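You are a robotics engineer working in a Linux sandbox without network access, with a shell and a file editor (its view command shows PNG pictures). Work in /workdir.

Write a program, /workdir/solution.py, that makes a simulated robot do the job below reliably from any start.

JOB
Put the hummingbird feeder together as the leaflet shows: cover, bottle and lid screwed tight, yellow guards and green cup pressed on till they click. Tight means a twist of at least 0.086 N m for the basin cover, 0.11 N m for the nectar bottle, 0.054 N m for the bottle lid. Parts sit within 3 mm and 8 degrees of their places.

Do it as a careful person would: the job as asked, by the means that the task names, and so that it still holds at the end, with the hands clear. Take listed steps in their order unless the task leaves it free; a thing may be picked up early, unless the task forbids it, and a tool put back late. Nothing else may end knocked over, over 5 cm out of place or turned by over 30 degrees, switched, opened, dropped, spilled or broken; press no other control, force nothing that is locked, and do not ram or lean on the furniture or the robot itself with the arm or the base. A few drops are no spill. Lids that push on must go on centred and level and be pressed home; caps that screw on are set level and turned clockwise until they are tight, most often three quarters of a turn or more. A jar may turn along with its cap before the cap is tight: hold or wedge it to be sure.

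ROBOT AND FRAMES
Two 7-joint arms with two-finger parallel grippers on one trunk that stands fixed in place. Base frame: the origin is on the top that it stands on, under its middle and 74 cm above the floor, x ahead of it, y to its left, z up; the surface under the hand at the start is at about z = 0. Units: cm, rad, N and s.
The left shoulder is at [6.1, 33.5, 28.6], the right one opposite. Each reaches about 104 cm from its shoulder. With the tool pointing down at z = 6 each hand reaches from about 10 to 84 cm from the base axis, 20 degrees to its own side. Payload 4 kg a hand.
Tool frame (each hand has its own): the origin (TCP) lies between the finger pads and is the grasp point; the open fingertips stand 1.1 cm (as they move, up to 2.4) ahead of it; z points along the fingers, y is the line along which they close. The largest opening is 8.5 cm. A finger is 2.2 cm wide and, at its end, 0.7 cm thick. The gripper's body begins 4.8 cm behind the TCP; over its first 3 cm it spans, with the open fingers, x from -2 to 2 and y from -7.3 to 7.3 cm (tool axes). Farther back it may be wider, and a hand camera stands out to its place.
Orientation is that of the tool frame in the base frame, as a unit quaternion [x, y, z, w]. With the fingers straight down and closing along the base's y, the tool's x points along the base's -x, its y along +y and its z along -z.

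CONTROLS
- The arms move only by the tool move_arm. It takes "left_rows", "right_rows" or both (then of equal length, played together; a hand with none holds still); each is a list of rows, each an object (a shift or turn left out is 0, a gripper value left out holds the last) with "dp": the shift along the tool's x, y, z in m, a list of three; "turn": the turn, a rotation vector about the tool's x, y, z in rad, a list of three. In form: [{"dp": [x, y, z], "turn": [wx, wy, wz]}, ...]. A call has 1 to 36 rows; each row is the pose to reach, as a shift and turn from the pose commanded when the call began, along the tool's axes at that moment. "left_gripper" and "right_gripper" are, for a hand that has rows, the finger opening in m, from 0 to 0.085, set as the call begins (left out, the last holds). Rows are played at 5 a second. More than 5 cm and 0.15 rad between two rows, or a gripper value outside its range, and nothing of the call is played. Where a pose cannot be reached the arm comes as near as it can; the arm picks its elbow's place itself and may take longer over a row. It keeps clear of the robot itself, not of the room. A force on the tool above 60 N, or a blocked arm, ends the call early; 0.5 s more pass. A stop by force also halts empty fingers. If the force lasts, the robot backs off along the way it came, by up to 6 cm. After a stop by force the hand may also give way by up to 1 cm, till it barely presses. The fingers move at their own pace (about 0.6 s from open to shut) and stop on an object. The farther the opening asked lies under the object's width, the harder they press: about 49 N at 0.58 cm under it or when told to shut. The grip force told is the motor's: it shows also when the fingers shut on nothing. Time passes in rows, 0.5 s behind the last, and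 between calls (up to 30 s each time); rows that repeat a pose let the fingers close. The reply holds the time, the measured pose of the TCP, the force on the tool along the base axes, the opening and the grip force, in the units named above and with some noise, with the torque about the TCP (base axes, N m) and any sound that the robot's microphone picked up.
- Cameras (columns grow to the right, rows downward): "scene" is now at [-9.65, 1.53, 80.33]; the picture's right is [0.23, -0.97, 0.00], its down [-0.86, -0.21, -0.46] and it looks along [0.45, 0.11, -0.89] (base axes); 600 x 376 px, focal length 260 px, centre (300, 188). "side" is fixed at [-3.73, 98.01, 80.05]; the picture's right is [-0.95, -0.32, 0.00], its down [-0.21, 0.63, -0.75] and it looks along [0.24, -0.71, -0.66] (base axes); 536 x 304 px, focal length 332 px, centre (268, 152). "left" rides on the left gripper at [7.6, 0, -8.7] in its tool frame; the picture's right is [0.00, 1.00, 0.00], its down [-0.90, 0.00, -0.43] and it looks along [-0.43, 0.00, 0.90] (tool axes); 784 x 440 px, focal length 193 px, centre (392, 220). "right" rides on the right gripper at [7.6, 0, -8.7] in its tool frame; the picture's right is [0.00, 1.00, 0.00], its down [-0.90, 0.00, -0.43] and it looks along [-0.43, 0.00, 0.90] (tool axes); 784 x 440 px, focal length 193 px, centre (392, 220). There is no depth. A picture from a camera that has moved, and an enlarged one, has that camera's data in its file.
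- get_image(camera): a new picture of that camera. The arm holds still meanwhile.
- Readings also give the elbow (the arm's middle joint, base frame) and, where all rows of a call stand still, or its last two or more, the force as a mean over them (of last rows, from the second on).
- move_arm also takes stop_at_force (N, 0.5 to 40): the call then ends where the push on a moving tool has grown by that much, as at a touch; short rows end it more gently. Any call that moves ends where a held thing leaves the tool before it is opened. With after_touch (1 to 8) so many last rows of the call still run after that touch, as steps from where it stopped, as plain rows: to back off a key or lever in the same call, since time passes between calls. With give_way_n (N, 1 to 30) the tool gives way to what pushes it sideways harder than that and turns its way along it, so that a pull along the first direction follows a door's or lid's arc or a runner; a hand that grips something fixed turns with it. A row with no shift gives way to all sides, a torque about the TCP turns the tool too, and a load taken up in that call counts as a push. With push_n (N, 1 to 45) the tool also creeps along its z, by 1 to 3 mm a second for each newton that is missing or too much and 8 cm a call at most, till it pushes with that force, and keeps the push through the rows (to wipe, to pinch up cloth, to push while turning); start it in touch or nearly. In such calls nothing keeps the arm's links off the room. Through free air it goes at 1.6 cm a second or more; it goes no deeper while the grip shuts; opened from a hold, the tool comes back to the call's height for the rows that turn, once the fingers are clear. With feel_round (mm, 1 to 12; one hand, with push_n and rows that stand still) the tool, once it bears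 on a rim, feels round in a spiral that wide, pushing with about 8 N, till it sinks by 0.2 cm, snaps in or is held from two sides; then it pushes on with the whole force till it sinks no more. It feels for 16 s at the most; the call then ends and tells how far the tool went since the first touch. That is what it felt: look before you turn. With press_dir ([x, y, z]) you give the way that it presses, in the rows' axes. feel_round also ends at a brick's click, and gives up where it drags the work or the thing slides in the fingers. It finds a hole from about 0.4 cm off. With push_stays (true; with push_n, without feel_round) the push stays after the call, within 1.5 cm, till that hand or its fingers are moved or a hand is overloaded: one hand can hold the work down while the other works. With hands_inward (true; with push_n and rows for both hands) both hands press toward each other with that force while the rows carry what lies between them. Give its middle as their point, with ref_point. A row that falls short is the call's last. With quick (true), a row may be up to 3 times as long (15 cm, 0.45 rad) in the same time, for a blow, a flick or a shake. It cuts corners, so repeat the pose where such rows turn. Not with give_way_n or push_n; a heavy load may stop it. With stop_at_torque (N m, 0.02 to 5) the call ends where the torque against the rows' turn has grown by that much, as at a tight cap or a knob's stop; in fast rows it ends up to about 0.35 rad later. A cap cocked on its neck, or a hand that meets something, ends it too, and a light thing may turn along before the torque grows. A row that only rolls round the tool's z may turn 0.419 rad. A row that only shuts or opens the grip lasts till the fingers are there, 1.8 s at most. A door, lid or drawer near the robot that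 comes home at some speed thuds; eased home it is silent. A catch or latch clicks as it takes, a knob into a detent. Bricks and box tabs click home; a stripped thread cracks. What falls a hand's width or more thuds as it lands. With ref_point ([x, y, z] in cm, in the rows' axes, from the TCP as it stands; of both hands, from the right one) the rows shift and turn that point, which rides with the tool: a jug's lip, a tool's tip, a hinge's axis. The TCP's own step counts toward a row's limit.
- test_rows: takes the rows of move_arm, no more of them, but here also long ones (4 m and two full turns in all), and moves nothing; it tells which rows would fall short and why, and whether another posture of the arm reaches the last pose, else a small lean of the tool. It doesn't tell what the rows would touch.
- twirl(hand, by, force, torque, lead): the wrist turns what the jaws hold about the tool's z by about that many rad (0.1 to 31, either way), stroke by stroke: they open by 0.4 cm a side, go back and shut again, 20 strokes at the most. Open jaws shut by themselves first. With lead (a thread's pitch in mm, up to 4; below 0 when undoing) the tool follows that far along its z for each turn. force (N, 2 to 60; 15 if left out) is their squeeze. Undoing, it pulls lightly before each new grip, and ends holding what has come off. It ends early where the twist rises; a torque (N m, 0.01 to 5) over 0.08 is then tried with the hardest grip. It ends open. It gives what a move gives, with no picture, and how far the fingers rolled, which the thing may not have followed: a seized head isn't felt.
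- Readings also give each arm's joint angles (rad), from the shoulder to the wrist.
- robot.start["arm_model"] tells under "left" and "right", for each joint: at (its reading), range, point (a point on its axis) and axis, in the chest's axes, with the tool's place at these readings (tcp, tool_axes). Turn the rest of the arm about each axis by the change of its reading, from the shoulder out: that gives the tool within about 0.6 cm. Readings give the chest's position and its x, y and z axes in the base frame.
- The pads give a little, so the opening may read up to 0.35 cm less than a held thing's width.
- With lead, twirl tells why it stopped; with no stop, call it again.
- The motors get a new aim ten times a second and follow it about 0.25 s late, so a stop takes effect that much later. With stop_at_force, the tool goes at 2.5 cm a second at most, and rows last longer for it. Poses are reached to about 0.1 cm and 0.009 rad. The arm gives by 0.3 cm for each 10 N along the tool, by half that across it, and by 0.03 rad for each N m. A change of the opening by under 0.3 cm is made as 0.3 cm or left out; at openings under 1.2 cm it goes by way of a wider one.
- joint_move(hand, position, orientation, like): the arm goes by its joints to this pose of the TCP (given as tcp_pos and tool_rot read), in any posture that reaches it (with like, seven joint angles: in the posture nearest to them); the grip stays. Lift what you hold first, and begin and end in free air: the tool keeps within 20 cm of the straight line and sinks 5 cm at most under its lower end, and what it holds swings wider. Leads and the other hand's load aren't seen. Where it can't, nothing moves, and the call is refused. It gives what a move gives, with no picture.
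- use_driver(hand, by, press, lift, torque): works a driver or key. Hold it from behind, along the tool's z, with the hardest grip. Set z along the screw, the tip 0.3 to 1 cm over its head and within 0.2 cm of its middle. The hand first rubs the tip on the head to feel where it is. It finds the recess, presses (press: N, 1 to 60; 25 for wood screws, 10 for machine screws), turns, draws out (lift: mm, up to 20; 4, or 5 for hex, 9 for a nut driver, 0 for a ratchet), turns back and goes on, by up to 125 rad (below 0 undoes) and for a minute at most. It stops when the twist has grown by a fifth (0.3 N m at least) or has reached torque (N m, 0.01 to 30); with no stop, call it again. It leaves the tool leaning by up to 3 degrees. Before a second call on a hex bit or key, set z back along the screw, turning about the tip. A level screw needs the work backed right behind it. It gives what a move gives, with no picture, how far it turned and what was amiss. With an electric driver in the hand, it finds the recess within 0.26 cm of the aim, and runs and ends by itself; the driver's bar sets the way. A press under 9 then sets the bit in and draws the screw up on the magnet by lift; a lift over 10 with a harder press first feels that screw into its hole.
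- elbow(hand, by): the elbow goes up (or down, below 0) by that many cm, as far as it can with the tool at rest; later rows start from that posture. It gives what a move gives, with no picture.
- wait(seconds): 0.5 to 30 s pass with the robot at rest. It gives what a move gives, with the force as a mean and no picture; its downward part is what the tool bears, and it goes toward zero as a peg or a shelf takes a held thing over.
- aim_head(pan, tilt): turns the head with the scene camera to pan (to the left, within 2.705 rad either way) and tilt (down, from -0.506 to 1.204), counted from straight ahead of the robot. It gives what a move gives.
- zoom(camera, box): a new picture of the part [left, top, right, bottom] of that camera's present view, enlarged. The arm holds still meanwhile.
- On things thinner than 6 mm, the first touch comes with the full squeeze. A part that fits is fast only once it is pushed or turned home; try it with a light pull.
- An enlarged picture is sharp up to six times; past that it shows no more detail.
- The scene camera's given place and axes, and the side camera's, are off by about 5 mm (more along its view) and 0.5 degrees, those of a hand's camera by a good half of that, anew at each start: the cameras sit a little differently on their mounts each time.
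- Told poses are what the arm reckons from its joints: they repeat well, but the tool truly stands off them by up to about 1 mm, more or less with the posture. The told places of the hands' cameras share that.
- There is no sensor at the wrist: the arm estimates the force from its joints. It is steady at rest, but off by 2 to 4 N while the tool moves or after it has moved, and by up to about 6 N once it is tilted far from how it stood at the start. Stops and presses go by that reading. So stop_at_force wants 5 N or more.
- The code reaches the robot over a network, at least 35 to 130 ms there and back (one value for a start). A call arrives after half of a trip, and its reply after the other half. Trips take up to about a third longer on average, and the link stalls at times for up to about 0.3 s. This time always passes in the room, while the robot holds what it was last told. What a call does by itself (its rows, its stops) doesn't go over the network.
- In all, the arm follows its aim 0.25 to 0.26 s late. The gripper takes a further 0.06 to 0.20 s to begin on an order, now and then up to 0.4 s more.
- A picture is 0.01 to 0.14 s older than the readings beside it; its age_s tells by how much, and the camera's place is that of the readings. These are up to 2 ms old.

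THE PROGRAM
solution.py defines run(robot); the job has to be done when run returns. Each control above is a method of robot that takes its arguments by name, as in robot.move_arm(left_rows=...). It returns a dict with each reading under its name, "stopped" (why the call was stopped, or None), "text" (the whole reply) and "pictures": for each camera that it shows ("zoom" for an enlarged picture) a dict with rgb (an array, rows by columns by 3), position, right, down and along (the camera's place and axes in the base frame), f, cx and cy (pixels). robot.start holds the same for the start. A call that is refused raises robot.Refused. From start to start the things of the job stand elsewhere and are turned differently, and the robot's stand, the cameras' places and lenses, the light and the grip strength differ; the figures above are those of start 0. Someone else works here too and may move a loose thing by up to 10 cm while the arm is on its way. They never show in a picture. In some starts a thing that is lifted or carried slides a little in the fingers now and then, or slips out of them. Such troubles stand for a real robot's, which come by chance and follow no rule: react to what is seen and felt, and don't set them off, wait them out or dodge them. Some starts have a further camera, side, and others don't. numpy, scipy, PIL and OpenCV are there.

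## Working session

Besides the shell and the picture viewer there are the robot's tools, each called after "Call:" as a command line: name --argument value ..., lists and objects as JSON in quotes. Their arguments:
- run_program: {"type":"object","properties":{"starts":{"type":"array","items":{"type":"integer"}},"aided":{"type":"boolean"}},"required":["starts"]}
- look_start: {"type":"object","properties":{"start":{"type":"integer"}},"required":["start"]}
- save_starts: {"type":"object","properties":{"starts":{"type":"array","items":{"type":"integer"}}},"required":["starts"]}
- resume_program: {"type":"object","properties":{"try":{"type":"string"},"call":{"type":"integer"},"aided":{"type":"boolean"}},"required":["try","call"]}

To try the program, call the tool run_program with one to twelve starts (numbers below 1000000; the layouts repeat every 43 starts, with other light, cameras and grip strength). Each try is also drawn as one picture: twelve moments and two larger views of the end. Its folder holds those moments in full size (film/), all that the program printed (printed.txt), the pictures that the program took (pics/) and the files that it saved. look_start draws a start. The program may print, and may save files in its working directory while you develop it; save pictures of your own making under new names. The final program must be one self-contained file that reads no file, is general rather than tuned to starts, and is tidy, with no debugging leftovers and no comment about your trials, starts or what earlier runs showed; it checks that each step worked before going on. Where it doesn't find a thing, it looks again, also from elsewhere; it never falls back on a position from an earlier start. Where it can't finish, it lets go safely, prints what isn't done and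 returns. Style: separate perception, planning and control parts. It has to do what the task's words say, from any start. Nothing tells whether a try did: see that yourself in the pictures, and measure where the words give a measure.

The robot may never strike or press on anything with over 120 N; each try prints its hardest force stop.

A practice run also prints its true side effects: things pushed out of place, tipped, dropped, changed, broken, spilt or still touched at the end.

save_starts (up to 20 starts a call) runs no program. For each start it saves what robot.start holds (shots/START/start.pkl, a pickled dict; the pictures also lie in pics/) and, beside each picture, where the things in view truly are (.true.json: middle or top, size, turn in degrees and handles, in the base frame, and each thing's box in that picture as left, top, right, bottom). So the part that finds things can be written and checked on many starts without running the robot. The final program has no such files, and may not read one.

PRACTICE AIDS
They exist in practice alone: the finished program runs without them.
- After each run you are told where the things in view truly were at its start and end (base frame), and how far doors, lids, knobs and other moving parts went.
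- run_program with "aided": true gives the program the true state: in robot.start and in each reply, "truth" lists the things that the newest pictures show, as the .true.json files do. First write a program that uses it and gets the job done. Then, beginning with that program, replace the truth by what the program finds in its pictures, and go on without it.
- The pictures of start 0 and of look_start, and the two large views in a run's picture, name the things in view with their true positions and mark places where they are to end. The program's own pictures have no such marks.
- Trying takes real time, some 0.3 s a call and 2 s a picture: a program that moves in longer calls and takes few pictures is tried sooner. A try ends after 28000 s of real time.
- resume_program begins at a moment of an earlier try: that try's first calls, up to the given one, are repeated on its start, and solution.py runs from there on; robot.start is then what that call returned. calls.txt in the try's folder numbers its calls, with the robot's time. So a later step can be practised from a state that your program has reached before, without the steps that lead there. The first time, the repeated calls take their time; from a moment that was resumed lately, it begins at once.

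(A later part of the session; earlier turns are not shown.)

```bash
cd /workdir && cat src/30*.py
```

```text
# ======================================================================================
# Perception: finding parts and fitting their outlines in single pictures
# ======================================================================================

def excess(a, b):
    return (a - b) / (a + b + 16)


# For each tone: how it follows from red, green and blue, and the step that counts as an edge.
TONES = {
    "red": (lambda r, g, b: excess(r, g), 0.14),
    "yellow": (lambda r, g, b: excess(np.minimum(r, g), b), 0.14),
    "green": (lambda r, g, b: excess(g, np.maximum(r, b)), 0.07),
    "wood": (lambda r, g, b: excess(r, b), 0.08),
    "white": (lambda r, g, b: np.log(np.minimum(g, b) + 30), 0.12),
    "dark": (lambda r, g, b: -np.log(r + 30), 0.2),
    "pale": (lambda r, g, b: np.log(b + 30), 0.03),
    "bore": (lambda r, g, b: excess(g + b, 2 * r), 0.012),
    "gleam": (lambda r, g, b: np.log(r + 30), 0.06),
    "shade": (lambda r, g, b: np.log(r + 30), 0.04),
}
# Outlines that only the light draws: their lack proves nothing. A shade may fall either way.
LIGHT_TONES = ("gleam", "shade")


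class View:
    """A picture with its camera, and with the regions in which something is known to be in the way."""

    def __init__(self, picture):
        self.rgb = cv2.GaussianBlur(np.float32(picture["rgb"]), (0, 0), 0.6)
        self.place = np.array(picture["position"], float)
        self.axes = np.column_stack([picture["right"], picture["down"], picture["along"]])
        self.focal = picture["f"]
        self.centre = np.array([picture["cx"], picture["cy"]]) - 0.5
        self.clear = np.ones(self.rgb.shape[:2], np.uint8)
        self.tones = {}

    def moved(self, pose):
        self.place, self.axes = pose[:3, :3] @ self.place + pose[:3, 3], pose[:3, :3] @ self.axes
        return self

    def without(self, things, margin=0.0):
        """The same view with some more things in the way."""
        other = copy(self)
        other.clear = self.clear.copy()
        for thing in things:
            other.hide(thing.kind.hulls, thing.pose, margin)
        return other

    def depth(self, points):
        return (points - self.place) @ self.axes[:, 2]

    def project(self, points):
        local = (points - self.place) @ self.axes
        return self.centre + self.focal * local[..., :2] / np.maximum(local[..., 2:], 1e-3)

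    def pixel_size(self, point):
        return max(self.depth(point), 1.0) / self.focal

    def sample(self, tone, pixels):
        if tone not in self.tones:
            self.tones[tone] = TONES[tone][0](*cv2.split(self.rgb))
        return self.read(self.tones[tone], pixels, cv2.INTER_LINEAR, cv2.BORDER_REPLICATE)

    def shows(self, pixels):
        return self.read(self.clear, pixels, cv2.INTER_NEAREST, cv2.BORDER_CONSTANT) > 0

    @staticmethod
    def read(image, pixels, interpolation, border):
        grid = np.float32(np.clip(pixels, -100, 1e4)).reshape(len(pixels), -1, 2)
        if not grid.size:
            return np.zeros(pixels.shape[:-1])
        return cv2.remap(image, grid, None, interpolation, borderMode=border).reshape(pixels.shape[:-1])

    def paint(self, mask, pieces, pose):
        """Fills the silhouettes of convex pieces into a mask and returns their corners in turn."""
        rims = []
        for piece in pieces:
            points = apply(pose, piece)
            points = points[self.depth(points) > 0.5]
            if len(points) > 2:
                pixels = np.float32(self.project(points))
                order = cv2.convexHull(pixels, returnPoints=False)[:, 0]
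                corners = pixels[order]
                if np.abs(corners).max() > 2 * max(mask.shape):
                    frame = np.float32([(-1, -1), (1, -1), (1, 1), (-1, 1)]) * max(mask.shape)
                    corners = cv2.intersectConvexConvex(corners, frame)[1]
                if corners is not None:
                    cv2.fillConvexPoly(mask, np.int32(np.round(corners * 8)), 1, shift=3)
                rims.append(points[order])
        return rims

    def hide(self, pieces, pose=np.eye(4), margin=0.0):
        """Marks the pieces as being in the way, with a margin in rad around them."""
        mask = np.zeros_like(self.clear)
        self.paint(mask, pieces, pose)
        self.clear[cv2.dilate(mask, np.ones((1 + 2 * int(margin * self.focal),) * 2)) > 0] = 0

    def outline(self, pieces, pose, alike=()):
        """Points in plain view on the joint silhouette of the pieces, their outward normals in the picture,
        and the number of points on all of it. It has no edge where it meets pieces that look alike."""
        mask = np.zeros_like(self.clear)
        self.paint(mask, alike, pose)
        rims = self.paint(mask, pieces, pose)
        if not rims:
            return np.zeros((0, 3)), np.zeros((0, 2)), 100
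        starts, ends = np.vstack(rims), np.vstack([np.roll(rim, -1, 0) for rim in rims])
        sides = self.project(ends) - self.project(starts)
        run = np.append(0, np.cumsum(norm(sides)))
        count = int(np.clip(run[-1], 12, 110 + 8 * len(pieces)))
        side, part = np.divmod(np.interp((np.arange(count) + 0.5) / count * run[-1], run, np.arange(len(run))), 1)
        side = np.minimum(side.astype(int), len(sides) - 1)
        points = starts[side] + part[:, None] * (ends - starts)[side]
        normals = unit(sides[side, ::-1] * [1, -1])
        pixels = self.project(points)
        outer = self.read(mask, pixels + 1.6 * normals, cv2.INTER_NEAREST, cv2.BORDER_CONSTANT) == 0
        seen = outer & self.shows(pixels + 3 * normals) & self.shows(pixels - 3 * normals)
        return points[seen], normals[seen], max(outer.sum(), 1)

    def share_seen(self, thing):
        points, _, size = self.outline(thing.kind.pieces, thing.pose)
        return len(points) / size

    def steps(self, tone, pixels, normals, gap):
        """How sharply the tone falls along the normals, in units of the step that counts as an edge."""
        fall = self.sample(tone, pixels - gap * normals) - self.sample(tone, pixels + gap * normals)
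        return (np.abs(fall) if tone == "shade" else fall) / TONES[tone][1]

    def edges(self, tone, points, normals, reach):
        """The offset in pixels to the best edge within reach of each point, and its strength."""
        offsets = np.linspace(-reach, reach, 25)
        spacing = offsets[1] - offsets[0]
        pixels = self.project(points)[:, None] + offsets[:, None] * normals[:, None]
        steps = self.steps(tone, pixels, normals[:, None], max(1.4, spacing)) * self.shows(pixels)
        best = np.argmax(steps * (1 - 0.6 * (offsets / reach) ** 2), axis=1)
        strength = steps[np.arange(len(best)), best]
        near = np.abs(offsets - offsets[best, None]) <= max(2.5, 1.5 * spacing)
        weights = np.maximum(steps - 0.5 * strength[:, None], 1e-6) * near
        return weights @ offsets / weights.sum(axis=1), strength


@dataclass
class Fit:
    """A fitted pose; for each layer, its tone, the number of points on its outline, the share
    of them in view and the share of those on an edge."""
    pose: np.ndarray
    tones: list
    sizes: np.ndarray
    seen: np.ndarray
    support: np.ndarray

    def score(self, enough):
        """How well the picture bears the fit out, if that share of an outline is enough to see."""
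        scores, weights = self.support * np.minimum(1, self.seen / enough), np.minimum(self.sizes, 100)
        telling = [tone not in LIGHT_TONES for tone in self.tones]
        return float(max(np.average(scores, weights=weights * chosen) for chosen in (telling, 1)))


def screens(view, layers, pose, pieces, tone):
    """The other pieces in front of which a layer shows no edge: those of its tone, and glass that hides it."""
    eye = apply(inverse(pose), view.place)[0]
    return [piece for other, others in layers if others is not pieces for piece in others
            if other == tone or (other, tone) == ("pale", "red") and eye[2] > piece[:, 2].min()]


def fit_outline(view, layers, pose, frame, spread, reach):
    """Moves a model until its outlines lie on the picture's edges.

    spread: how far it is expected to be off, along and about the frame's axes; 0 holds it fast.
    reach: how far from the outline an edge is sought at first.
    """
    free = np.flatnonzero(spread)
    prior = np.diag(1 / np.asarray(spread, float)[free] ** 2)
    pixel = view.pixel_size(frame[:3, 3])
    fine = max(2.5, 0.13 / pixel)
    nudges = [frame @ shift(*d[:3]) @ turn(*d[3:]) @ inverse(frame) for d in 1e-3 * np.eye(6)[free]]
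    change, result = np.zeros(6), pose
    for span in [*np.geomspace(max(reach / pixel, fine), fine, 4), fine]:
        slopes, misses, weights, sizes, seen, support = [], [], [], [], [], []
        for tone, pieces in layers:
            points, normals, size = view.outline(pieces, result, screens(view, layers, result, pieces, tone))
            sizes.append(size)
            seen.append(len(points) / size)
            if not len(points):
                support.append(0.0)
                continue
            offsets, strength = view.edges(tone, points, normals, span)
            support.append(np.mean((strength > 1) & (np.abs(offsets) < 0.65 * fine)))
            moves = [view.project(apply(nudge, points)) - view.project(points) for nudge in nudges]
            slopes.append(1e3 * np.einsum("kni,ni->nk", moves, normals))
            misses.append(offsets)
            weights.append(np.clip(strength - 0.5, 0, 1.5) * 12 / max(size, 40))
        if not slopes:
            break
        slopes, misses, weights = np.vstack(slopes), np.hstack(misses), np.hstack(weights)
        step = np.zeros(len(free))
        for scale in span * np.array([1.0, 0.5, 0.3, 0.25]):
            trust = weights / (1 + ((misses - slopes @ step) / scale) ** 2) ** 2 / (0.3 * span) ** 2
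            step = np.linalg.solve(slopes.T * trust @ slopes + prior, slopes.T * trust @ misses - prior @ change[free])
        change[free] += step
        result = frame @ shift(*change[:3]) @ turn(*change[3:]) @ inverse(frame) @ pose
    return Fit(result, [tone for tone, _ in layers], np.array(sizes), np.array(seen), np.array(support))


def outline_match(view, layers, pose, gap):
    """A quick, tolerant measure of how well the outlines lie on edges."""
    total = 0.0
    for tone, pieces in layers:
        points, normals, _ = view.outline(pieces, pose)
        if len(points):
            steps = view.steps(tone, view.project(points), normals, max(1.5, gap / view.pixel_size(points[0])))
            total += np.tanh(steps / 3).sum() / max(len(points), 10)
    return total


def spot_blobs(view, kind, height, middle, radius):
    """Likely places of a kind's blob on the level at that height, best first."""
    _, inner, outer = kind.blob
    tone = kind.layers[0][0]
    cell = float(np.clip(outer[0] / 10, 0.2, 0.4))
    cells = np.arange(-radius - outer[1], radius + outer[1], cell)
    level = np.stack([*np.meshgrid(cells + middle[0], cells + middle[1]), np.full((len(cells),) * 2, height)], -1)
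    pixels = view.project(level)
    shown = np.float32(view.shows(pixels) & (view.depth(level) > 1))
    values = np.float32(view.sample(tone, pixels)) * shown
    span = np.arange(-np.ceil(outer[1] / cell), np.ceil(outer[1] / cell) + 1) * cell
    distance = np.hypot(*np.meshgrid(span, span))
    means, valid = [], norm(level[..., :2] - middle[:2]) <= radius
    for low, high in (inner, outer):
        kernel = np.float32((distance >= low) & (distance <= high))
        share = cv2.filter2D(shown, -1, kernel / kernel.sum())
        means.append(cv2.filter2D(values, -1, kernel / kernel.sum()) / np.maximum(share, 0.05))
        valid &= share > 0.2
    response = np.float32((means[0] - means[1]) * valid)
    peaks = (response > 0.7 * TONES[tone][1]) & (response >= cv2.dilate(response, np.ones((9, 9))))
    return level[peaks][np.argsort(-response[peaks])]


def fit_resting(view, kind, pose, reach, rise=0.0):
    """Fits a part that rests on a level surface; its score tells how well the picture bears it out."""
    turns = 0.3 if kind.period or tilt_of(pose) > 0.3 else 0.0
    frame = shift(*Thing(kind, pose).middle)
    fit = fit_outline(view, kind.layers, pose, frame, (5, 5, rise, 0, 0, turns), reach)
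    return Thing(kind, fit.pose, fit.score(0.5))


def fit_held(view, kind, tool, grasp, opening):
    """Fits a part between the fingers; grasp is the tool's pose in the part's frame, as far as known."""
    layers, pose = kind.layers + list(kind.details), tool @ inverse(grasp)
    if kind is SEAL:
        squeeze = inverse(pose) @ tool @ np.diag([1, opening / (2 * kind.radius), 1, 1]) @ inverse(tool) @ pose
        layers = [(tone, [apply(squeeze, piece) for piece in pieces]) for tone, pieces in layers]
    size = max(kind.radius, kind.height / 2)
    spread = (0.3, 0.04, 0.06, 0.003 * size, 0.008 * size, 0.02 * bool(kind.period))
    fit = fit_outline(view, layers, pose, tool @ shift(z=tip_reach(opening) - 0.6), spread, 0.5)
    return Thing(kind, fit.pose, fit.score(0.25))


def fit_pads(view, tool, opening):
    """How far the fingers show off the tool's pose, in the tool frame; None if they don't show clearly."""
    pose = tool
    for reach in (0.8, 0.3):
        fit = fit_outline(view, [("dark", pad_linings(opening))], pose, tool, (0.5, 0.5, 0.5, 0, 0, 0), reach)
        pose = fit.pose
    return (inverse(tool) @ pose)[:3, 3] if fit.support[0] > 0.8 else None


def fit_any_turn(view, kind, spot, tilt, height):
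    """Fits a resting part that has its blob near the spot and may be turned any way."""
    lying = tilt > 0.3
    if kind.period and not lying:
        pose = standing(spot, 0, height)
        spot = fit_outline(view, kind.layers[:1], pose, pose, (5, 5, 0, 0, 0, 0), 0.8).pose[:3, 3]
    yaws = np.arange(0, 2 * np.pi, 0.2) if lying else np.arange(0, max(kind.period, 0.01), 0.07)
    poses = [standing(spot, yaw, height) @ shift(x=-kind.blob[0] * np.sin(tilt)) @ turn(y=tilt) for yaw in yaws]
    layers = kind.layers if lying else kind.layers[1:] or kind.layers
    matches = [outline_match(view, layers, pose, 0.5 if lying else 0.15) for pose in poses]
    fits = [fit_resting(view, kind, poses[i], 0.8 if lying or not kind.period else 0.35)
            for i in np.argsort(matches)[-3 if lying else -1:]]
    return max(fits, key=lambda thing: thing.score)


def detect(view, kind, middle, radius, allowed):
    """Parts of a kind that may rest within a circle, at spots that are allowed, best first."""
    found = []
    for tilt, height in kind.rests:
        spots = spot_blobs(view, kind, height + kind.blob[0] * np.cos(tilt), middle, radius)
        for spot in spots[allowed(spots)][:2 * kind.count + 2]:
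            found.append(fit_any_turn(view, kind, spot, tilt, height))
    return sorted(found, key=lambda thing: -thing.score)


def leaflet_match(view, places, yaw):
    """How much the view shows a light rectangle with red print on it, if the leaflet stands at those places."""
    steps, margin = np.linspace(0.06, 0.94, 7), 0.035
    corner, sides = LEAFLET_FACE[0], [LEAFLET_FACE[1] - LEAFLET_FACE[0], LEAFLET_RISE]

    def pixels(spots, at):
        return view.project(at[:, None] + apply(turn(z=yaw), corner + np.array(spots) @ sides))

    inside, outside = (pixels([spot for t in steps for spot in ((t, d), (t, 1 - d), (d, t), (1 - d, t))], places)
                       for d in (margin, -margin))
    fall = np.tanh(4 * (view.sample("white", inside) - view.sample("white", outside)))
    match = (fall * view.shows(inside) * view.shows(outside)).mean(axis=1)
    likely = np.flatnonzero(match > 0.1)
    if len(likely):
        red = view.sample("red", pixels([(u, v) for u in steps for v in steps], places[likely]))
        printed = np.mean(red > np.median(red, axis=1, keepdims=True) + 0.1, axis=1)
        match[likely] *= np.clip(printed / 0.06, 0.3, 1)
    normal = np.cross(*sides) @ turn(z=yaw)[:3, :3].T
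    return match * ((places - view.place) @ normal > 0)


def find_leaflet(views, reach):
    """The pose of the leaflet that all views together bear out best, or None."""
    cells = np.arange(-reach, reach, 1.5)
    places = np.stack([*np.meshgrid(cells, cells), np.zeros((len(cells),) * 2)], -1).reshape(-1, 3)
    places = places[(norm(places) < reach) & (places[:, 0] > -reach / 4)]
    yaws = np.arange(0, 2 * np.pi, np.pi / 36)
    matches = np.array([sum(leaflet_match(view, places, yaw) for view in views) for yaw in yaws])
    if matches.max() < 0.6:
        return None
    row, column = np.unravel_index(np.argmax(matches), matches.shape)
    pose = standing(places[column], yaws[row])
    fits = [fit_outline(view, [("white", [LEAFLET_FACE])], pose, pose, (1, 1, 0, 0, 0, 0.05), 1.5) for view in views]
    return max(fits, key=lambda fit: fit.score(1)).pose
```

```bash
cd /workdir && cat src/35*.py src/40*.py
```

```text
# ======================================================================================
# Perception: what lies where on the table
# ======================================================================================

FAIR_SCORE, GOOD_SCORE, SURE_SCORE = 0.45, 0.62, 0.75


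class Scene:
    """The things found so far. Those in mounted make up the feeder, basin first."""

    def __init__(self, shoulders):
        self.shoulders = shoulders
        self.things, self.mounted = [], []
        self.held = None
        self.leaflet = None
        self.area = None

    def loose(self, kind):
        return [t for t in self.things if t.kind is kind and t not in self.mounted and t is not self.held]

    def fitted(self, kind):
        return [t for t in self.mounted if t.kind is kind]

    def missing(self):
        return [kind for kind in KINDS if sum(t.kind is kind for t in self.things) < kind.count]

    def obstacles(self):
        return [t for t in self.things if t is not self.held]

    def outline_area(self, *places):
        """Takes the hull of all that stands on the table as the area known to be table and free of walls."""
        points = [np.zeros(3), *self.shoulders, *places] + [apply(t.pose, t.kind.surface) for t in self.things]
        if self.leaflet is not None:
            points.append(apply(self.leaflet, LEAFLET_FOOT))
        self.area = ConvexHull(np.vstack(points)[:, :2]).equations

    def outside(self, points):
        """How far points lie outside the known area, seen from above."""
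        if self.area is None:
            return np.zeros(points.shape[:-1])
        return (points[..., :2] @ self.area[:, :2].T + self.area[:, 2]).max(axis=-1)

    def leaflet_distance(self, points):
        if self.leaflet is None:
            return np.full(points.shape[:-1], np.inf)
        x, y, z = np.moveaxis(apply(inverse(self.leaflet), points), -1, 0)
        slope = unit(LEAFLET_RISE)
        profile = np.max([z * slope[0] - x * slope[2], z - LEAFLET_RISE[2], x - LEAFLET_DEPTH], axis=0)
        beside = np.abs(y) - LEAFLET_HALF_WIDTH
        return np.hypot(np.maximum(profile, 0), np.maximum(beside, 0)) + np.minimum(np.maximum(profile, beside), 0)

    def hide_leaflet(self, view):
        if self.leaflet is not None:
            view.hide([np.vstack([LEAFLET_FACE, LEAFLET_FOOT])], self.leaflet, 0.015)

    def update(self, view, middle, radius, wanted=None):
        """Refits the loose things within a circle, and seeks those that are missing or have been moved;
        the wanted one even if little of its place shows. Returns the things that the view bears out."""
        view = view.without(self.mounted + [self.held] * bool(self.held), 0.015)
        borne_out, doubted = [], []
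        for thing in [t for kind in KINDS for t in self.loose(kind) if norm((t.middle - middle)[:2]) < radius]:
            again = fit_resting(view, thing.kind, thing.pose, 0.6)
            alone = all(t.kind is not thing.kind or t.floor_distance(again.middle) > 0 for t in borne_out)
            if alone and again.score > (GOOD_SCORE if thing is wanted else SURE_SCORE):
                thing.pose = again.pose
                borne_out.append(thing)
            elif thing is wanted or view.share_seen(thing) > 0.8:
                doubted.append(thing)
        return borne_out + self.seek(view, middle, radius + 8, doubted)

    def seek(self, view, middle, radius, doubted, margin=0.0):
        """Seeks missing things, and doubted ones anew, within a circle and by a margin away from
        others of their kind. Returns those that it finds."""
        finds = []
        for kind in KINDS:
            if kind not in self.missing() and all(t.kind is not kind for t in doubted):
                continue
            for found in detect(view, kind, middle, radius, lambda spots: self.vacant(kind, spots, doubted, margin)):
                former = min((t for t in doubted if t.kind is kind), default=None,
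                             key=lambda t: norm(t.middle - found.middle))
                near = former and norm(former.middle - found.middle) < 3
                if found.score < (GOOD_SCORE if near else SURE_SCORE):
                    continue
                if not self.vacant(kind, found.middle[None], doubted, margin)[0]:
                    continue
                if near or former and kind not in self.missing():
                    doubted.remove(former)
                    former.move_to(found.pose)
                    finds.append(former)
                elif kind in self.missing():
                    self.things.append(found)
                    finds.append(found)
        return finds

    def vacant(self, kind, spots, doubted, margin):
        """Whether a part of the kind could lie at the spots, for all that is known of the rest."""
        free = (self.outside(spots) < 15) & (self.leaflet_distance(spots) > 0)
        for other in self.obstacles():
            if other not in doubted and {kind, other.kind} != {SEAL, BLOCK}:
                free &= other.floor_distance(spots) > margin * (other.kind is kind)
        if kind is SEAL:
            blocks = [norm((spots - block.place)[:, :2]) < 2.5 for block in self.loose(BLOCK)]
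            free &= np.any(blocks, axis=0) == (spots[:, 2] > 1)
        return free

    @property
    def site(self):
        """The feeder's middle, on the table's level."""
        return self.mounted[0].place * (1, 1, 0)

    def add_to_feeder(self, thing):
        seat = min(self.seats(thing.kind), key=lambda place: norm(place - thing.place))
        thing.pose = standing(seat, yaw_of(thing.pose), thing.kind.seat)
        self.mounted.append(thing)

    def ports(self):
        """The places of the four ports, on the table's level."""
        yaw = yaw_of(self.fitted(COVER)[0].pose)
        return [self.site + PORT_RADIUS * heading(yaw + i * np.pi / 2) for i in range(4)]

    def seats(self, kind):
        """The places on the feeder, on the table's level, that still lack a part of the kind."""
        places = self.ports() if kind.count > 1 else [self.site]
        return [p for p in places if all(norm((t.place - p)[:2]) > 1 for t in self.fitted(kind))]

    def feeder(self):
        """The foot of the feeder as far as it is put together, as one thing."""
        basin = self.mounted[0]
        if self.fitted(BOTTLE):
            return Thing(CLOSED_BASIN, basin.pose)
        if not self.fitted(COVER):
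            return Thing(RINGED_BASIN if self.fitted(RING) else BASIN, basin.pose)
        pose = standing(self.site, yaw_of(self.fitted(COVER)[0].pose))
        rim, neck, ports = ([piece + COVER.seat * UP for piece in pieces] for _, pieces in COVER.layers)
        layers = [("red", rim + [HUB]), ("dark", neck)]
        covered = {kind: [any(norm((t.place - place)[:2]) < 1 for t in self.fitted(kind)) for place in self.ports()]
                   for kind in (FLOWER, GUARD)}
        pegs = [np.maximum(port, (-np.inf, -np.inf, GUARD.seat * flower))
                for port, flower, guard in zip(ports, covered[FLOWER], covered[GUARD]) if not guard]
        guards = repeated(GUARD.pieces[0] + (PORT_RADIUS, 0, GUARD.seat), 4)
        guards = [piece for piece, there in zip(guards, covered[GUARD]) if there]
        layers += [layer for layer in (("shade", pegs), ("yellow", guards)) if layer[1]]
        period = np.pi / 2 if len(self.fitted(FLOWER)) % 4 == len(guards) % 4 == 0 else 2 * np.pi
        return Thing(Kind("feeder", layers, COVER.solids, CLOSED_BASIN.blob, period=period), pose)

    def track_feeder(self, view, turned=False):
        """Refits the feeder, or seeks it if it has been moved or turned. Tells whether it was found."""
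        feeder = self.feeder()
        found = None if turned else fit_resting(view, feeder.kind, feeder.pose, 0.5)
        if turned or found.score < GOOD_SCORE:
            others = [fit_any_turn(view, feeder.kind, feeder.place, 0, 0)]
            if others[0].score < GOOD_SCORE:
                others += detect(view, feeder.kind, feeder.place, 14, lambda spots: self.outside(spots) < 15)
            found = max(others, key=lambda thing: thing.score)
        if found.score < FAIR_SCORE:
            return False
        before = feeder.pose
        feeder.move_to(found.pose)
        self.carry_feeder(feeder.pose @ inverse(before))
        return True

    def track_top(self, view):
        """Refits the feeder by its topmost part, the bottle or the lid. Tells whether that shows."""
        top = self.mounted[-1]
        found = fit_resting(view, BOTTLE_MOUTH if top.kind is BOTTLE else top.kind, top.pose, 0.6)
        if found.score > FAIR_SCORE:
            self.carry_feeder(shift(*found.place - top.place))
        return found.score > FAIR_SCORE

    def carry_feeder(self, motion):
        for thing in self.mounted:
            thing.pose = motion @ thing.pose

    def track_ring(self, view):
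        """Refits the perch ring round the basin. Tells by how much it has turned, or None if it doesn't show."""
        ring = self.fitted(RING)[0]
        others = [t for t in self.mounted if t.kind not in (BASIN, RING, FLOWER, GUARD)]
        view = view.without(others + [Thing(BASIN, self.mounted[0].pose)], 0.004)
        found = fit_any_turn(view, RING, ring.place, 0, RING.seat)
        if found.score < 0.3:
            return None
        before = yaw_of(ring.pose)
        ring.move_to(found.pose)
        return wrap(yaw_of(ring.pose) - before)


# ======================================================================================
# Planning: arm kinematics
# ======================================================================================

LINK_RADIUS = 5.0


def spin(axis, angles):
    """Rotation matrices about one axis for a vector of angles."""
    k = np.cross(np.eye(3), axis)
    return np.eye(3) + np.sin(angles)[:, None, None] * k + (1 - np.cos(angles))[:, None, None] * (k @ k)


class Kinematics:
    """Forward and inverse kinematics of one arm, for many postures at once."""

    def __init__(self, model, chest):
        self.limits = np.array(model["range"])
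        self.axes, self.points = np.zeros((7, 3)), np.zeros((7, 3))
        undo = chest
        for i, reading in enumerate(model["at"]):
            self.axes[i] = unit(undo[:3, :3] @ model["axis"][i])
            self.points[i] = apply(undo, np.array([model["point"][i]]))[0]
            undo = shift(*self.points[i]) @ turn(*(-reading * self.axes[i])) @ shift(*-self.points[i]) @ undo
        tool = shift(*model["tcp"])
        tool[:3, :3] = Rotation.from_matrix(np.transpose(model["tool_axes"])).as_matrix()
        self.tool = undo @ tool
        self.signs = np.sign(self.axes.sum(axis=1))
        self.shoulder = np.append(self.points[0, :2], self.points[1, 2])
        self.upper, self.fore, self.hand = np.diff([*self.points[[1, 3, 5], 2], self.tool[2, 3]])

    def forward(self, q):
        """Tool poses, and the points and axes of the joints, for postures q (n x 7)."""
        q = np.atleast_2d(q)
        rot, move = np.tile(np.eye(3), (len(q), 1, 1)), np.zeros((len(q), 3))
        points, axes = [], []
        for i in range(7):
            points.append(rot @ self.points[i] + move)
            axes.append(rot @ self.axes[i])
            rot = rot @ spin(self.axes[i], q[:, i])
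            move = points[-1] - rot @ self.points[i]
        carried = np.tile(np.eye(4), (len(q), 1, 1))
        carried[:, :3, :3], carried[:, :3, 3] = rot, move
        return carried @ self.tool, np.stack(points, 1), np.stack(axes, 1)

    def seed(self, poses, swivel):
        """Closed-form postures of an arm without link offsets; swivel is the third joint."""
        y, z = np.eye(3)[1:]
        wrist = poses[:, :3, 3] - self.hand * poses[:, :3, 2] - self.shoulder
        cosine = (norm(wrist) ** 2 - self.upper ** 2 - self.fore ** 2) / (2 * self.upper * self.fore)
        q4 = np.arccos(np.clip(cosine, -0.95, 0.985))
        q3 = np.broadcast_to(swivel, q4.shape)
        out = self.fore * np.sin(q4)
        side = np.clip(out * np.sin(q3) / np.maximum(norm(wrist[:, :2]), 1e-6), -1, 1)
        q1 = azimuth(wrist) - np.arcsin(side)
        q2 = (np.arctan2(norm(wrist[:, :2]) * np.sqrt(1 - side ** 2), wrist[:, 2])
              - np.arctan2(out * np.cos(q3), self.upper + self.fore * np.cos(q4)))
        forearm = spin(z, q1) @ spin(y, q2) @ spin(z, q3) @ spin(y, q4)
        rest = np.swapaxes(forearm, 1, 2) @ poses[:, :3, :3] @ self.tool[:3, :3].T
        q5 = azimuth(rest[:, :, 2])
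        bend = np.where(np.abs(q5) > 0.6 * np.pi, -1, 1)
        q5 = np.where(bend < 0, wrap(q5 + np.pi), q5)
        q6 = bend * np.arccos(np.clip(rest[:, 2, 2], -1, 1))
        q7 = azimuth((np.swapaxes(spin(z, q5) @ spin(y, q6), 1, 2) @ rest)[:, :, 0])
        return wrap(np.stack([q1, q2, q3, q4, q5, q6, q7], 1) * self.signs)

    def refine(self, q, poses, rounds=5):
        """Postures near q that reach the poses with the third joint kept, and whether they do."""
        q = np.array(q, float)
        for left in range(rounds, -1, -1):
            tools, points, axes = self.forward(q)
            slew = rotation_vector(poses[:, :3, :3] @ np.swapaxes(tools[:, :3, :3], 1, 2))
            error = np.hstack([poses[:, :3, 3] - tools[:, :3, 3], 30 * slew])
            if not left:
                return q, norm(error) < 0.15
            jac = np.concatenate([np.cross(axes, tools[:, None, :3, 3] - points), 30 * axes], 2)
            jac[:, 2] = 0
            step = jac @ np.linalg.solve(np.swapaxes(jac, 1, 2) @ jac + 0.3 * np.eye(6), error[..., None])
            q += np.clip(step[..., 0], -0.3, 0.3)

    def capsules(self, q):
        """(End, end, radius) of the arm's base, upper arm, forearm, wrist and hand."""
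        tool, joints, _ = self.forward(q)
        palm = tool[0, :3, 3] - 8 * tool[0, :3, 2]
        chain = [self.shoulder * (1, 1, 0), self.shoulder, joints[0, 3], joints[0, 5], palm]
        return [(a, b, LINK_RADIUS) for a, b in zip(chain, chain[1:])] + [(palm, palm, 10.0)]

    def roll_room(self, q, way):
        """How far the last joint can roll the tool about its z, forward (1) or back (-1)."""
        way = way * self.signs[6] * np.sign(self.tool[2, 2])
        return self.limits[6, 1] - 0.2 - way * np.asarray(q)[..., 6]

    def slack(self, q):
        """How far the postures are from the nearest joint limit."""
        return np.minimum(q - self.limits[:, 0], self.limits[:, 1] - q).min(axis=-1)
```

```bash
cd /workdir && cat src/45*.py
```

```text
# ======================================================================================
# Planning: grasps, places and routes
# ======================================================================================

# The trunk as capsules: foot, plate, pole and head.
TRUNK = [((0, 0, 0), (0, 0, 2), 5.0), ((-9, 0, 9.5), (4.5, 0, 9.5), 3.6), ((0, 0, 11), (-10, 0, 78), 1.8),
         ((-10, 0, 80), (-10, 0, 81), 8.0)]
# Joint angles, signs aside, with which an arm stands folded above its base, and its turn inward.
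PARK = np.array([0.0, 0.05, 0.0, 0.4, 0.0, 1.95, 0.0])
PARK_TURN = {"left": 0.0, "right": 0.75}
SWIVELS = (0.0, -0.6, 0.6)
LOOK_GAP = 1.5
LEANS = np.radians([0, 15, -15, 30, -30, 45, -45, 55, -55, 65, -65])


@dataclass
class Move:
    """A way to take a thing. The grasp is the tool's pose in the thing's frame; goal is the
    pose in which to set it down, or None if it can go straight onto the feeder."""
    hand: str
    grasp: np.ndarray
    cost: float
    goal: np.ndarray = None


@dataclass
class Fitting:
    """How a part goes onto the feeder; heights are those of its underside.

    rim: where it first meets the feeder. landing: how low it gets once it has found its way.
    aside: how far it is held back and to one side, so that the camera sees past it.
    feel: how widely it may feel round for its way, in mm. thread: the turn that screws it home.
    """
    rim: float
    landing: float
    aside: tuple
    feel: float = 0.0
    thread: float = 0.0
    clicks: bool = False

    def lookout(self, tools):
        """The poses from which to look at the seat, for tool poses over it at the table's level."""
        return shift(z=self.rim + LOOK_GAP) @ tools @ shift(-self.aside[0], self.aside[1])


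FITTINGS = {
    RING: Fitting(3.45, 1.6, (7, 0)),
    COVER: Fitting(3.45, 2.97, (9, 0), feel=3, thread=2 * np.pi),
    FLOWER: Fitting(5.4, 3.8, (2.2, 0), feel=4),
    GUARD: Fitting(5.4, 4.7, (1.5, 0), feel=2, clicks=True),
    SEAL: Fitting(5.5, 3.8, (4, 0)),
    BOTTLE: Fitting(5.5, 5.0, (12, 0), feel=2, thread=4 * np.pi),
    LID: Fitting(16.7, 16.1, (6, 0), thread=2 * np.pi),
    MOAT: Fitting(18.2, 17.3, (4, 8), clicks=True),
}


def over_seat(seat, grasp, yaw):
    """The upright tool pose that has the held thing's origin at the seat."""
    tool = pointing_down(seat, yaw)
    return tool @ shift(*-inverse(grasp)[:3, 3])


def opening_for(kind):
    """The opening with which the fingers pass over a part."""
    return 4.9 if kind is SEAL else kind.grip[2] + float(np.clip(0.3 * kind.grip[2], 0.85, 1.4))


def grasp_pose(point, floor, width, yaw, lean):
    """The tool pose whose pads hold the point and stay above the floor."""
    height, sine, cosine = point[2] - floor, abs(np.sin(lean)), np.cos(lean)
    aside = min(PAD_HALF_WIDTH, (height + 0.4 * sine) / (sine + cosine)) if lean else PAD_HALF_WIDTH
    depth = min((height - (aside - 0.2) * sine) / cosine, 1.9)
    pose = pointing_down(point, yaw, lean)
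    return pose @ shift(x=-np.sign(lean) * (PAD_HALF_WIDTH - aside), z=depth - tip_reach(width))


def upright_grasps(thing, scene):
    kind = thing.kind
    radius, height, width, floor = kind.grip
    yaws = np.arange(24) * np.pi / 12
    if kind is FLOWER:
        yaws = yaws[::4]
    elif kind is RING:
        yaws = yaws[np.abs(wrap(yaws, np.pi / 2)) > 0.4]
    yaws = yaws + yaw_of(thing.pose)
    if kind is SEAL and thing.place[2] > 1 and scene.loose(BLOCK):
        yaws = yaw_of(scene.loose(BLOCK)[0].pose) + np.array([-0.5, 0.5]) * np.pi
    return [grasp_pose(thing.place + height * UP + radius * heading(yaw + side * np.pi / 2),
                       max(thing.place[2] + floor, 0.1), width, yaw, lean)
            for yaw in yaws for side in ((-1, 1) if radius else (1,)) for lean in LEANS]


def lying_grasps(thing):
    """The fingers close across the axis; round a thick part they may also be rolled to one side."""
    kind, axis = thing.kind, thing.pose[:3, 2]
    _, height, width, _ = kind.grip
    tools = []
    for station in (9.7, 8.2, 6.3) if kind is BOTTLE else (min(height, kind.height / 2),):
        point = thing.place + station * axis
        for roll in (0.0, -0.3, 0.3) if width > 4 else (0.0,):
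            floor = max(point[2] - kind.radius, 0) + 0.15 + (opening_for(kind) / 2 + 0.9) * abs(roll)
            rolled = shift(*point) @ turn(*roll * axis) @ shift(*-point)
            tools += [rolled @ grasp_pose(point, floor, width, azimuth(axis) + yaw, lean)
                      for yaw in (0, np.pi) for lean in LEANS]
    return tools


def grasps(thing, scene):
    """All ways to hold a thing, as tool poses."""
    return np.array(upright_grasps(thing, scene) if thing.upright else lying_grasps(thing))


def lean_of(tools):
    return np.arccos(np.clip(-tools[..., 2, 2], -1, 1))


def backed_off(tools, rise):
    """Tool poses raised along the way by which they are approached."""
    way = UP - tools[..., :3, 2]
    raised = tools.copy()
    raised[..., :3, 3] += rise * way / way[..., 2:]
    return raised


def hover_height(thing):
    """How far above its grasp the hand waits for a last look at a thing."""
    return 6.0 if thing.upright else 7.0


class Planner:
    """Chooses among poses by reach and by room. It reads the arms' postures but moves nothing."""

    def __init__(self, scene, arms):
        self.scene, self.arms = scene, arms
        self.parked = {hand: arms[hand].kinematics.capsules(self.park_posture(hand)) for hand in HANDS}

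    def park_posture(self, hand):
        return self.arms[hand].kinematics.signs * (PARK + np.eye(7)[0] * PARK_TURN[hand])

    def gaps(self, hand, q, opening, load=None, target=None):
        """For each posture, the least room around the arm and how far it leaves the known area.

        load: points of what the hand holds, in the tool frame.
        target: the thing that it takes or sets down, so that fingers and load may be on the table.
        """
        kinematics = self.arms[hand].kinematics
        tools, joints, _ = kinematics.forward(q)
        front = finger_spheres(opening)
        if load is not None:
            front = np.vstack([front, np.pad(load, ((0, 0), (0, 1)))])
        local = np.vstack([front, hand_spheres(opening)])
        along = np.linspace(0, 1, 6)[:, None]
        links = [joints[:, None, a] * (1 - along) + joints[:, None, b] * along for a, b in ((1, 3), (3, 5))]
        centres = np.concatenate([apply(tools, local[:, :3]), links[0][:, 2:], links[1][:, 1:]], axis=1)
        radii = np.append(local[:, 3], np.full(9, LINK_RADIUS))
        is_front = np.arange(len(radii)) < len(front)

        room = self.scene.leaflet_distance(centres) - 1.5
        for a, b, radius in TRUNK + self.parked[HANDS[hand == "left"]]:
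            room = np.minimum(room, segment_distance(centres, np.array(a), np.array(b)) - radius - 0.8)
        base = segment_distance(centres[:, :len(local)], kinematics.shoulder * (1, 1, 0), kinematics.shoulder + 8 * UP)
        room[:, :len(local)] = np.minimum(room[:, :len(local)], base - LINK_RADIUS - 0.8)
        on_table = is_front & (centres[..., 2] - radii > -0.15) & (target is not None)
        room = np.minimum(room, np.where(on_table, np.inf, centres[..., 2]))
        for thing in self.scene.obstacles():
            near = norm(centres - thing.middle) - radii < thing.kind.radius + thing.kind.height / 2 + 4
            near &= ~(is_front & (thing is target or target is not None and {thing.kind, target.kind} == {SEAL, BLOCK}))
            room[near] = np.minimum(room[near], thing.distance(centres[near]))
        return (room - radii).min(axis=1), (self.scene.outside(centres) + radii).max(axis=1)

    def assess(self, hand, stages, opening, load=None, target=None, least=0.15):
        """Postures and costs for candidates that each pass through several tool poses.

        stages: stacks of poses, one for each stage; the postures are those of the first.
        """
        kinematics = self.arms[hand].kinematics
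        postures, costs = np.zeros((len(stages[0]), 7)), np.full(len(stages[0]), np.inf)
        for swivel in SWIVELS:
            wrist = stages[0][:, :3, 3] - kinematics.hand * stages[0][:, :3, 2] - kinematics.shoulder
            chosen = np.flatnonzero((costs > 3 * abs(swivel)) & (np.abs(norm(wrist) - 48) < 27))
            if not len(chosen):
                continue
            q, first, cost = kinematics.seed(stages[0][chosen], swivel), None, np.zeros(len(chosen))
            for poses in stages:
                q, reached = kinematics.refine(q, poses[chosen])
                room, outside = self.gaps(hand, q, opening, load, target)
                slack = kinematics.slack(q)
                strain = (0.8 * np.maximum(2.5 - room, 0) + 0.4 * np.maximum(outside - 5, 0)
                          + 5 * np.maximum(0.3 - slack, 0) + 4 * np.maximum(0.35 - np.abs(q[:, 5]), 0))
                cost = np.maximum(cost, np.where(reached & (slack > 0.07) & (room > least), strain, np.inf))
                first = q if first is None else first
            better = cost + 3 * abs(swivel) < costs[chosen]
            postures[chosen[better]], costs[chosen[better]] = first[better], cost[better] + 3 * abs(swivel)
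        return postures, costs

    def effort(self, hand, postures):
        """A small cost for how far the joints have to go."""
        return 0.35 * np.abs(postures - self.arms[hand].joints).max(axis=-1)

    def takes(self, thing, hands, upright_tool=False):
        """The feasible ways to take a thing, best first."""
        tools = grasps(thing, self.scene)
        if upright_tool:
            tools = tools[lean_of(tools) < 0.01]
        moves = []
        for hand in hands:
            stages = [backed_off(tools, share * hover_height(thing)) for share in (1, 0.4, 0)]
            postures, costs = self.assess(hand, stages, opening_for(thing.kind), target=thing)
            costs += self.effort(hand, postures) + 1.5 * lean_of(tools) + 8 * np.abs(tools[:, 2, 1])
            moves += [Move(hand, inverse(thing.pose) @ tools[i], costs[i]) for i in np.flatnonzero(np.isfinite(costs))]
        return sorted(moves, key=lambda move: move.cost)

    def floor_room(self, spots, ignored):
        """The distance from spots on the table to the nearest thing, and to the nearest fixture."""
        things = [t.floor_distance(spots) for t in self.scene.obstacles() if t not in ignored]
        fixtures = [norm((spots - s)[:, :2]) - LINK_RADIUS for s in self.scene.shoulders]
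        fixtures += [norm(spots) - 7.5, self.scene.leaflet_distance(spots)]
        return np.min(things, axis=0), np.min(fixtures, axis=0)

    def spots(self, inset):
        cells = np.arange(-100, 100, 2.0)
        spots = np.stack([*np.meshgrid(cells, cells), np.zeros((len(cells),) * 2)], -1).reshape(-1, 3)
        return spots[self.scene.outside(spots) < -inset]

    def reach(self, hand, spots):
        return norm((spots - self.arms[hand].kinematics.shoulder)[..., :2])

    def sites(self, basin):
        """Places at which to build the feeder, best first."""
        spots = np.vstack([basin.place * (1, 1, 0), self.spots(5)])
        moved = np.arange(len(spots)) > 0
        room, fixed_room = self.floor_room(spots, [basin] + self.scene.loose(RING))
        works = {hand: np.abs(self.reach(hand, spots) - 46.5) < 16.5 for hand in HANDS}
        cost = 1.5 * moved + 0.8 * np.maximum(12 - room, 0) + 0.4 * np.maximum(15 - fixed_room, 0)
        cost += 0.01 * norm(spots - basin.place)
        for thing in self.scene.things:
            if thing.kind not in (BASIN, BLOCK, BOTTLE, MOAT):
                handy = np.any([works[hand] & (abs(self.reach(hand, thing.place) - 48) < 22 + thing.kind.grip[0])
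                                for hand in HANDS], axis=0)
                cost += (3.0 if thing.kind is SEAL else 1.0) * ~handy
        fits = (room > 9.3) & (fixed_room > 11.5) & (works["left"] | works["right"])
        fits &= ~moved | (self.floor_room(spots, [basin])[0] > 8)
        return spots[fits][np.argsort(cost[fits])]

    @property
    def site_hands(self):
        """The hands that can work on the feeder."""
        if not self.scene.mounted:
            return HANDS
        off = {hand: abs(self.reach(hand, self.scene.site) - 46.5) for hand in HANDS}
        return [hand for hand in HANDS if off[hand] <= max(18, min(off.values()))]

    def clear_basin(self, basin):
        """A move that brings the basin to a better site, or None."""
        takes = self.takes(basin, HANDS, upright_tool=True)
        for site in self.sites(basin)[:25]:
            if norm((site - basin.place)[:2]) < 1:
                break
            moves = [move for hand in HANDS for take in [take for take in takes if take.hand == hand][:2]
                     for move in self.set_downs(basin, take, np.eye(4), site[None])]
            if moves:
                return min(moves, key=lambda move: move.cost)
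        return None

    def set_downs(self, thing, move, attitude, spots=None, most=300):
        """Moves that set a thing down in an attitude, turned any way, at handy spots; best first."""
        kind, kinematics = thing.kind, self.arms[move.hand].kinematics
        lying = tilt_of(attitude) > 0.3
        spot_costs = 0.0
        if spots is None:
            extent = np.hypot(kind.radius, kind.height / 2) if lying else kind.radius
            spots = self.spots(extent)
            room = np.minimum(*self.floor_room(spots, [thing])) - extent
            if lying:
                handy = np.min([np.abs(self.reach(hand, spots) - 48) for hand in HANDS], axis=0) - 8
            else:
                handy = np.min([np.abs(self.reach(hand, spots) - 47) for hand in self.site_hands], axis=0) - 17
            spot_costs = 0.6 * np.maximum(6 - room, 0) + np.maximum(handy, 0) + 0.02 * norm(spots - thing.middle)
            spots, spot_costs = spots[room > 1.2], spot_costs[room > 1.2]
        centred = shift(*-(attitude[:3, 2] * kind.height / 2 + attitude[:3, 3]) * (1, 1, 0)) @ attitude
        goals = np.array([turn(z=yaw) @ centred for yaw in np.arange(12) * np.pi / 6])[None].repeat(len(spots), 0)
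        goals[..., :3, 3] += spots[:, None]
        costs = (np.zeros((12, len(spots))) + spot_costs).T.ravel()
        goals = goals.reshape(-1, 4, 4)
        tools = goals @ move.grasp
        wrist = tools[:, :3, 3] - kinematics.hand * tools[:, :3, 2]
        usable = (self.reach(move.hand, wrist) > 24) & (norm(wrist - kinematics.shoulder) < 70)
        usable = np.flatnonzero(usable & (self.scene.outside(wrist) < 8))
        chosen = usable[np.argsort(costs[usable], kind="stable")[:2 * most]]
        chosen = chosen[::max(1, len(chosen) // most)]
        if not len(chosen):
            return []
        stages = [backed_off(tools[chosen], rise) for rise in (5, 0)]
        _, strain = self.assess(move.hand, stages, opening_for(kind), target=thing)
        total = move.cost + strain + costs[chosen] + 1.5 * lean_of(tools[chosen])
        return [Move(move.hand, move.grasp, total[i], goals[chosen[i]])
                for i in np.argsort(total) if np.isfinite(total[i])]

    def shifts(self, thing, stand_up):
        """Moves that stand a thing up, or that set it down elsewhere as it lies; best first."""
        takes = self.takes(thing, HANDS)
        attitude = np.eye(4) if stand_up or thing.upright else thing.pose
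        if stand_up:
            takes = sorted((move for move in takes if lean_of(move.grasp) < np.radians(76)),
                           key=lambda move: move.cost + 3 * lean_of(move.grasp) - 0.4 * move.grasp[2, 3])
        moves = []
        for hand in HANDS:
            for move in [move for move in takes if move.hand == hand][:3]:
                moves += self.set_downs(thing, move, attitude)[:1 if stand_up else 4]
        return sorted(moves, key=lambda move: move.cost + stand_up * (2 * lean_of(move.grasp) - 0.4 * move.grasp[2, 3]))

    def next_move(self, thing, depth=3):
        """The first move of the shortest chain that ends with the thing upright under an upright
        tool of a hand that works at the site, or None."""
        for steps in range(depth):
            move = self.chain(thing, steps)
            if move:
                return move
        return None

    def chain(self, thing, steps):
        if not steps:
            return next(iter(self.takes(thing, self.site_hands, upright_tool=True)), None) if thing.upright else None
        now = thing.pose
        for move in self.shifts(thing, stand_up=not thing.upright and steps == 1)[:6]:
            thing.pose = move.goal
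            leads_on = self.chain(thing, steps - 1)
            thing.pose = now
            if leads_on:
                return move
        return None

    def posture_for(self, hand, pose, opening, load=None):
        """The best posture for a tool pose, or None."""
        postures, costs = self.assess(hand, [pose[None]], opening, load, least=-0.3)
        return postures[0] if np.isfinite(costs[0]) else None

    def viewpoint(self, place):
        """The hand and the tool's pose from which a camera best looks down on a place."""
        poses = np.array([pointing_down(place + rise * UP, yaw) @ shift(x=-6) for rise in (10, 18, 28)
                          for yaw in np.arange(12) * np.pi / 6])
        best = []
        for hand in HANDS:
            postures, costs = self.assess(hand, [poses], FULL_OPENING)
            costs += self.effort(hand, postures) + 0.1 * poses[:, 2, 3]
            best.append((costs.min(), hand, poses[np.argmin(costs)]))
        return min(best, key=lambda choice: choice[0])[1:]

    def delivery(self, hand, thing, grasp, seats, fitting, opening):
        """The tool's pose with the thing over one of the seats, at the table's level, or None."""
        kind, kinematics = thing.kind, self.arms[hand].kinematics
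        middle = self.scene.site
        tools, extra = [], []
        for seat in seats:
            yaws = np.arange(24) * np.pi / 12
            if kind.count > 1:
                yaws = azimuth(middle - seat) + np.array([0, -0.3, 0.3, np.pi, np.pi - 0.3, np.pi + 0.3])
            elif kind is SEAL:
                yaws = azimuth(self.scene.ports()[0] - middle) + (np.arange(4) + 0.5) * np.pi / 2
            tools += [over_seat(seat, grasp, yaw) for yaw in yaws]
            extra += [0.6 * (1 - heading(yaw) @ unit((middle - seat) * (1, 1, 0))) * (kind.count > 1) for yaw in yaws]
        tools = np.array(tools)
        stages = [fitting.lookout(tools), shift(z=fitting.rim + LOOK_GAP) @ tools]
        postures, costs = self.assess(hand, stages, opening, apply(inverse(grasp), kind.surface))
        seated, reached = kinematics.refine(postures, shift(z=kind.seat) @ tools)
        costs += np.where(reached & (kinematics.slack(seated) > 0.07), 0, np.inf) + extra + self.effort(hand, postures)
        if fitting.thread:
            costs += 1.5 * np.maximum(3.8 - kinematics.roll_room(seated, 1), 0)
            costs += 1.5 * np.maximum(0.8 - kinematics.roll_room(seated, -1), 0)
        return tools[np.argmin(costs)] if np.isfinite(costs.min()) else None

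    def route(self, hand, goal, opening, load=None):
        """Postures by which an arm gets from where it is to the goal posture, or None."""
        kinematics, start = self.arms[hand].kinematics, self.arms[hand].joints
        ends = np.array([start, goal])
        room, outside = self.gaps(hand, ends, opening, load)
        tools = kinematics.forward(ends)[0]
        inward = unit((kinematics.shoulder - tools[:, :3, 3]) * (1, 1, 0))
        options = [[]]
        for rise, back in ((3, 0), (7, 0), (13, 0), (22, 0), (7, 10), (15, 10), (25, 15), (35, 10)):
            raised = tools.copy()
            raised[:, :3, 3] += rise * UP + back * inward
            vias, reached = kinematics.refine(ends, raised, rounds=8)
            vias = list(vias[reached & (kinematics.slack(vias) > 0.03)])
            options += [[via] for via in vias] + [vias] * (len(vias) == 2)
        park = self.park_posture(hand)
        options += [vias[:1] + [np.append(start[0], park[1:]), np.append(goal[0], park[1:])] + vias[1:]
                    for vias in options if len(vias) == 2]
        best, best_cost = None, np.inf
        for number, vias in enumerate(options):
            if 0.15 * number > best_cost:
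                break
            corners = [start, *vias, goal]
            path = np.vstack([np.linspace(a, b, 3 + int(np.abs(b - a).max() / 0.04))
                              for a, b in zip(corners, corners[1:])])
            path_room, path_outside = self.gaps(hand, path, opening, load)
            from_ends = np.abs(path[:, None] - ends).max(axis=2)
            needed = np.minimum(2.0, (room - 0.25 + 4 * from_ends).min(axis=1))
            cost = 0.15 * number + max(path_outside.max() - max(outside.max(), 6), 0)
            if np.all(path_room > needed) and cost < best_cost:
                best, best_cost = corners[1:], cost
        return best
```

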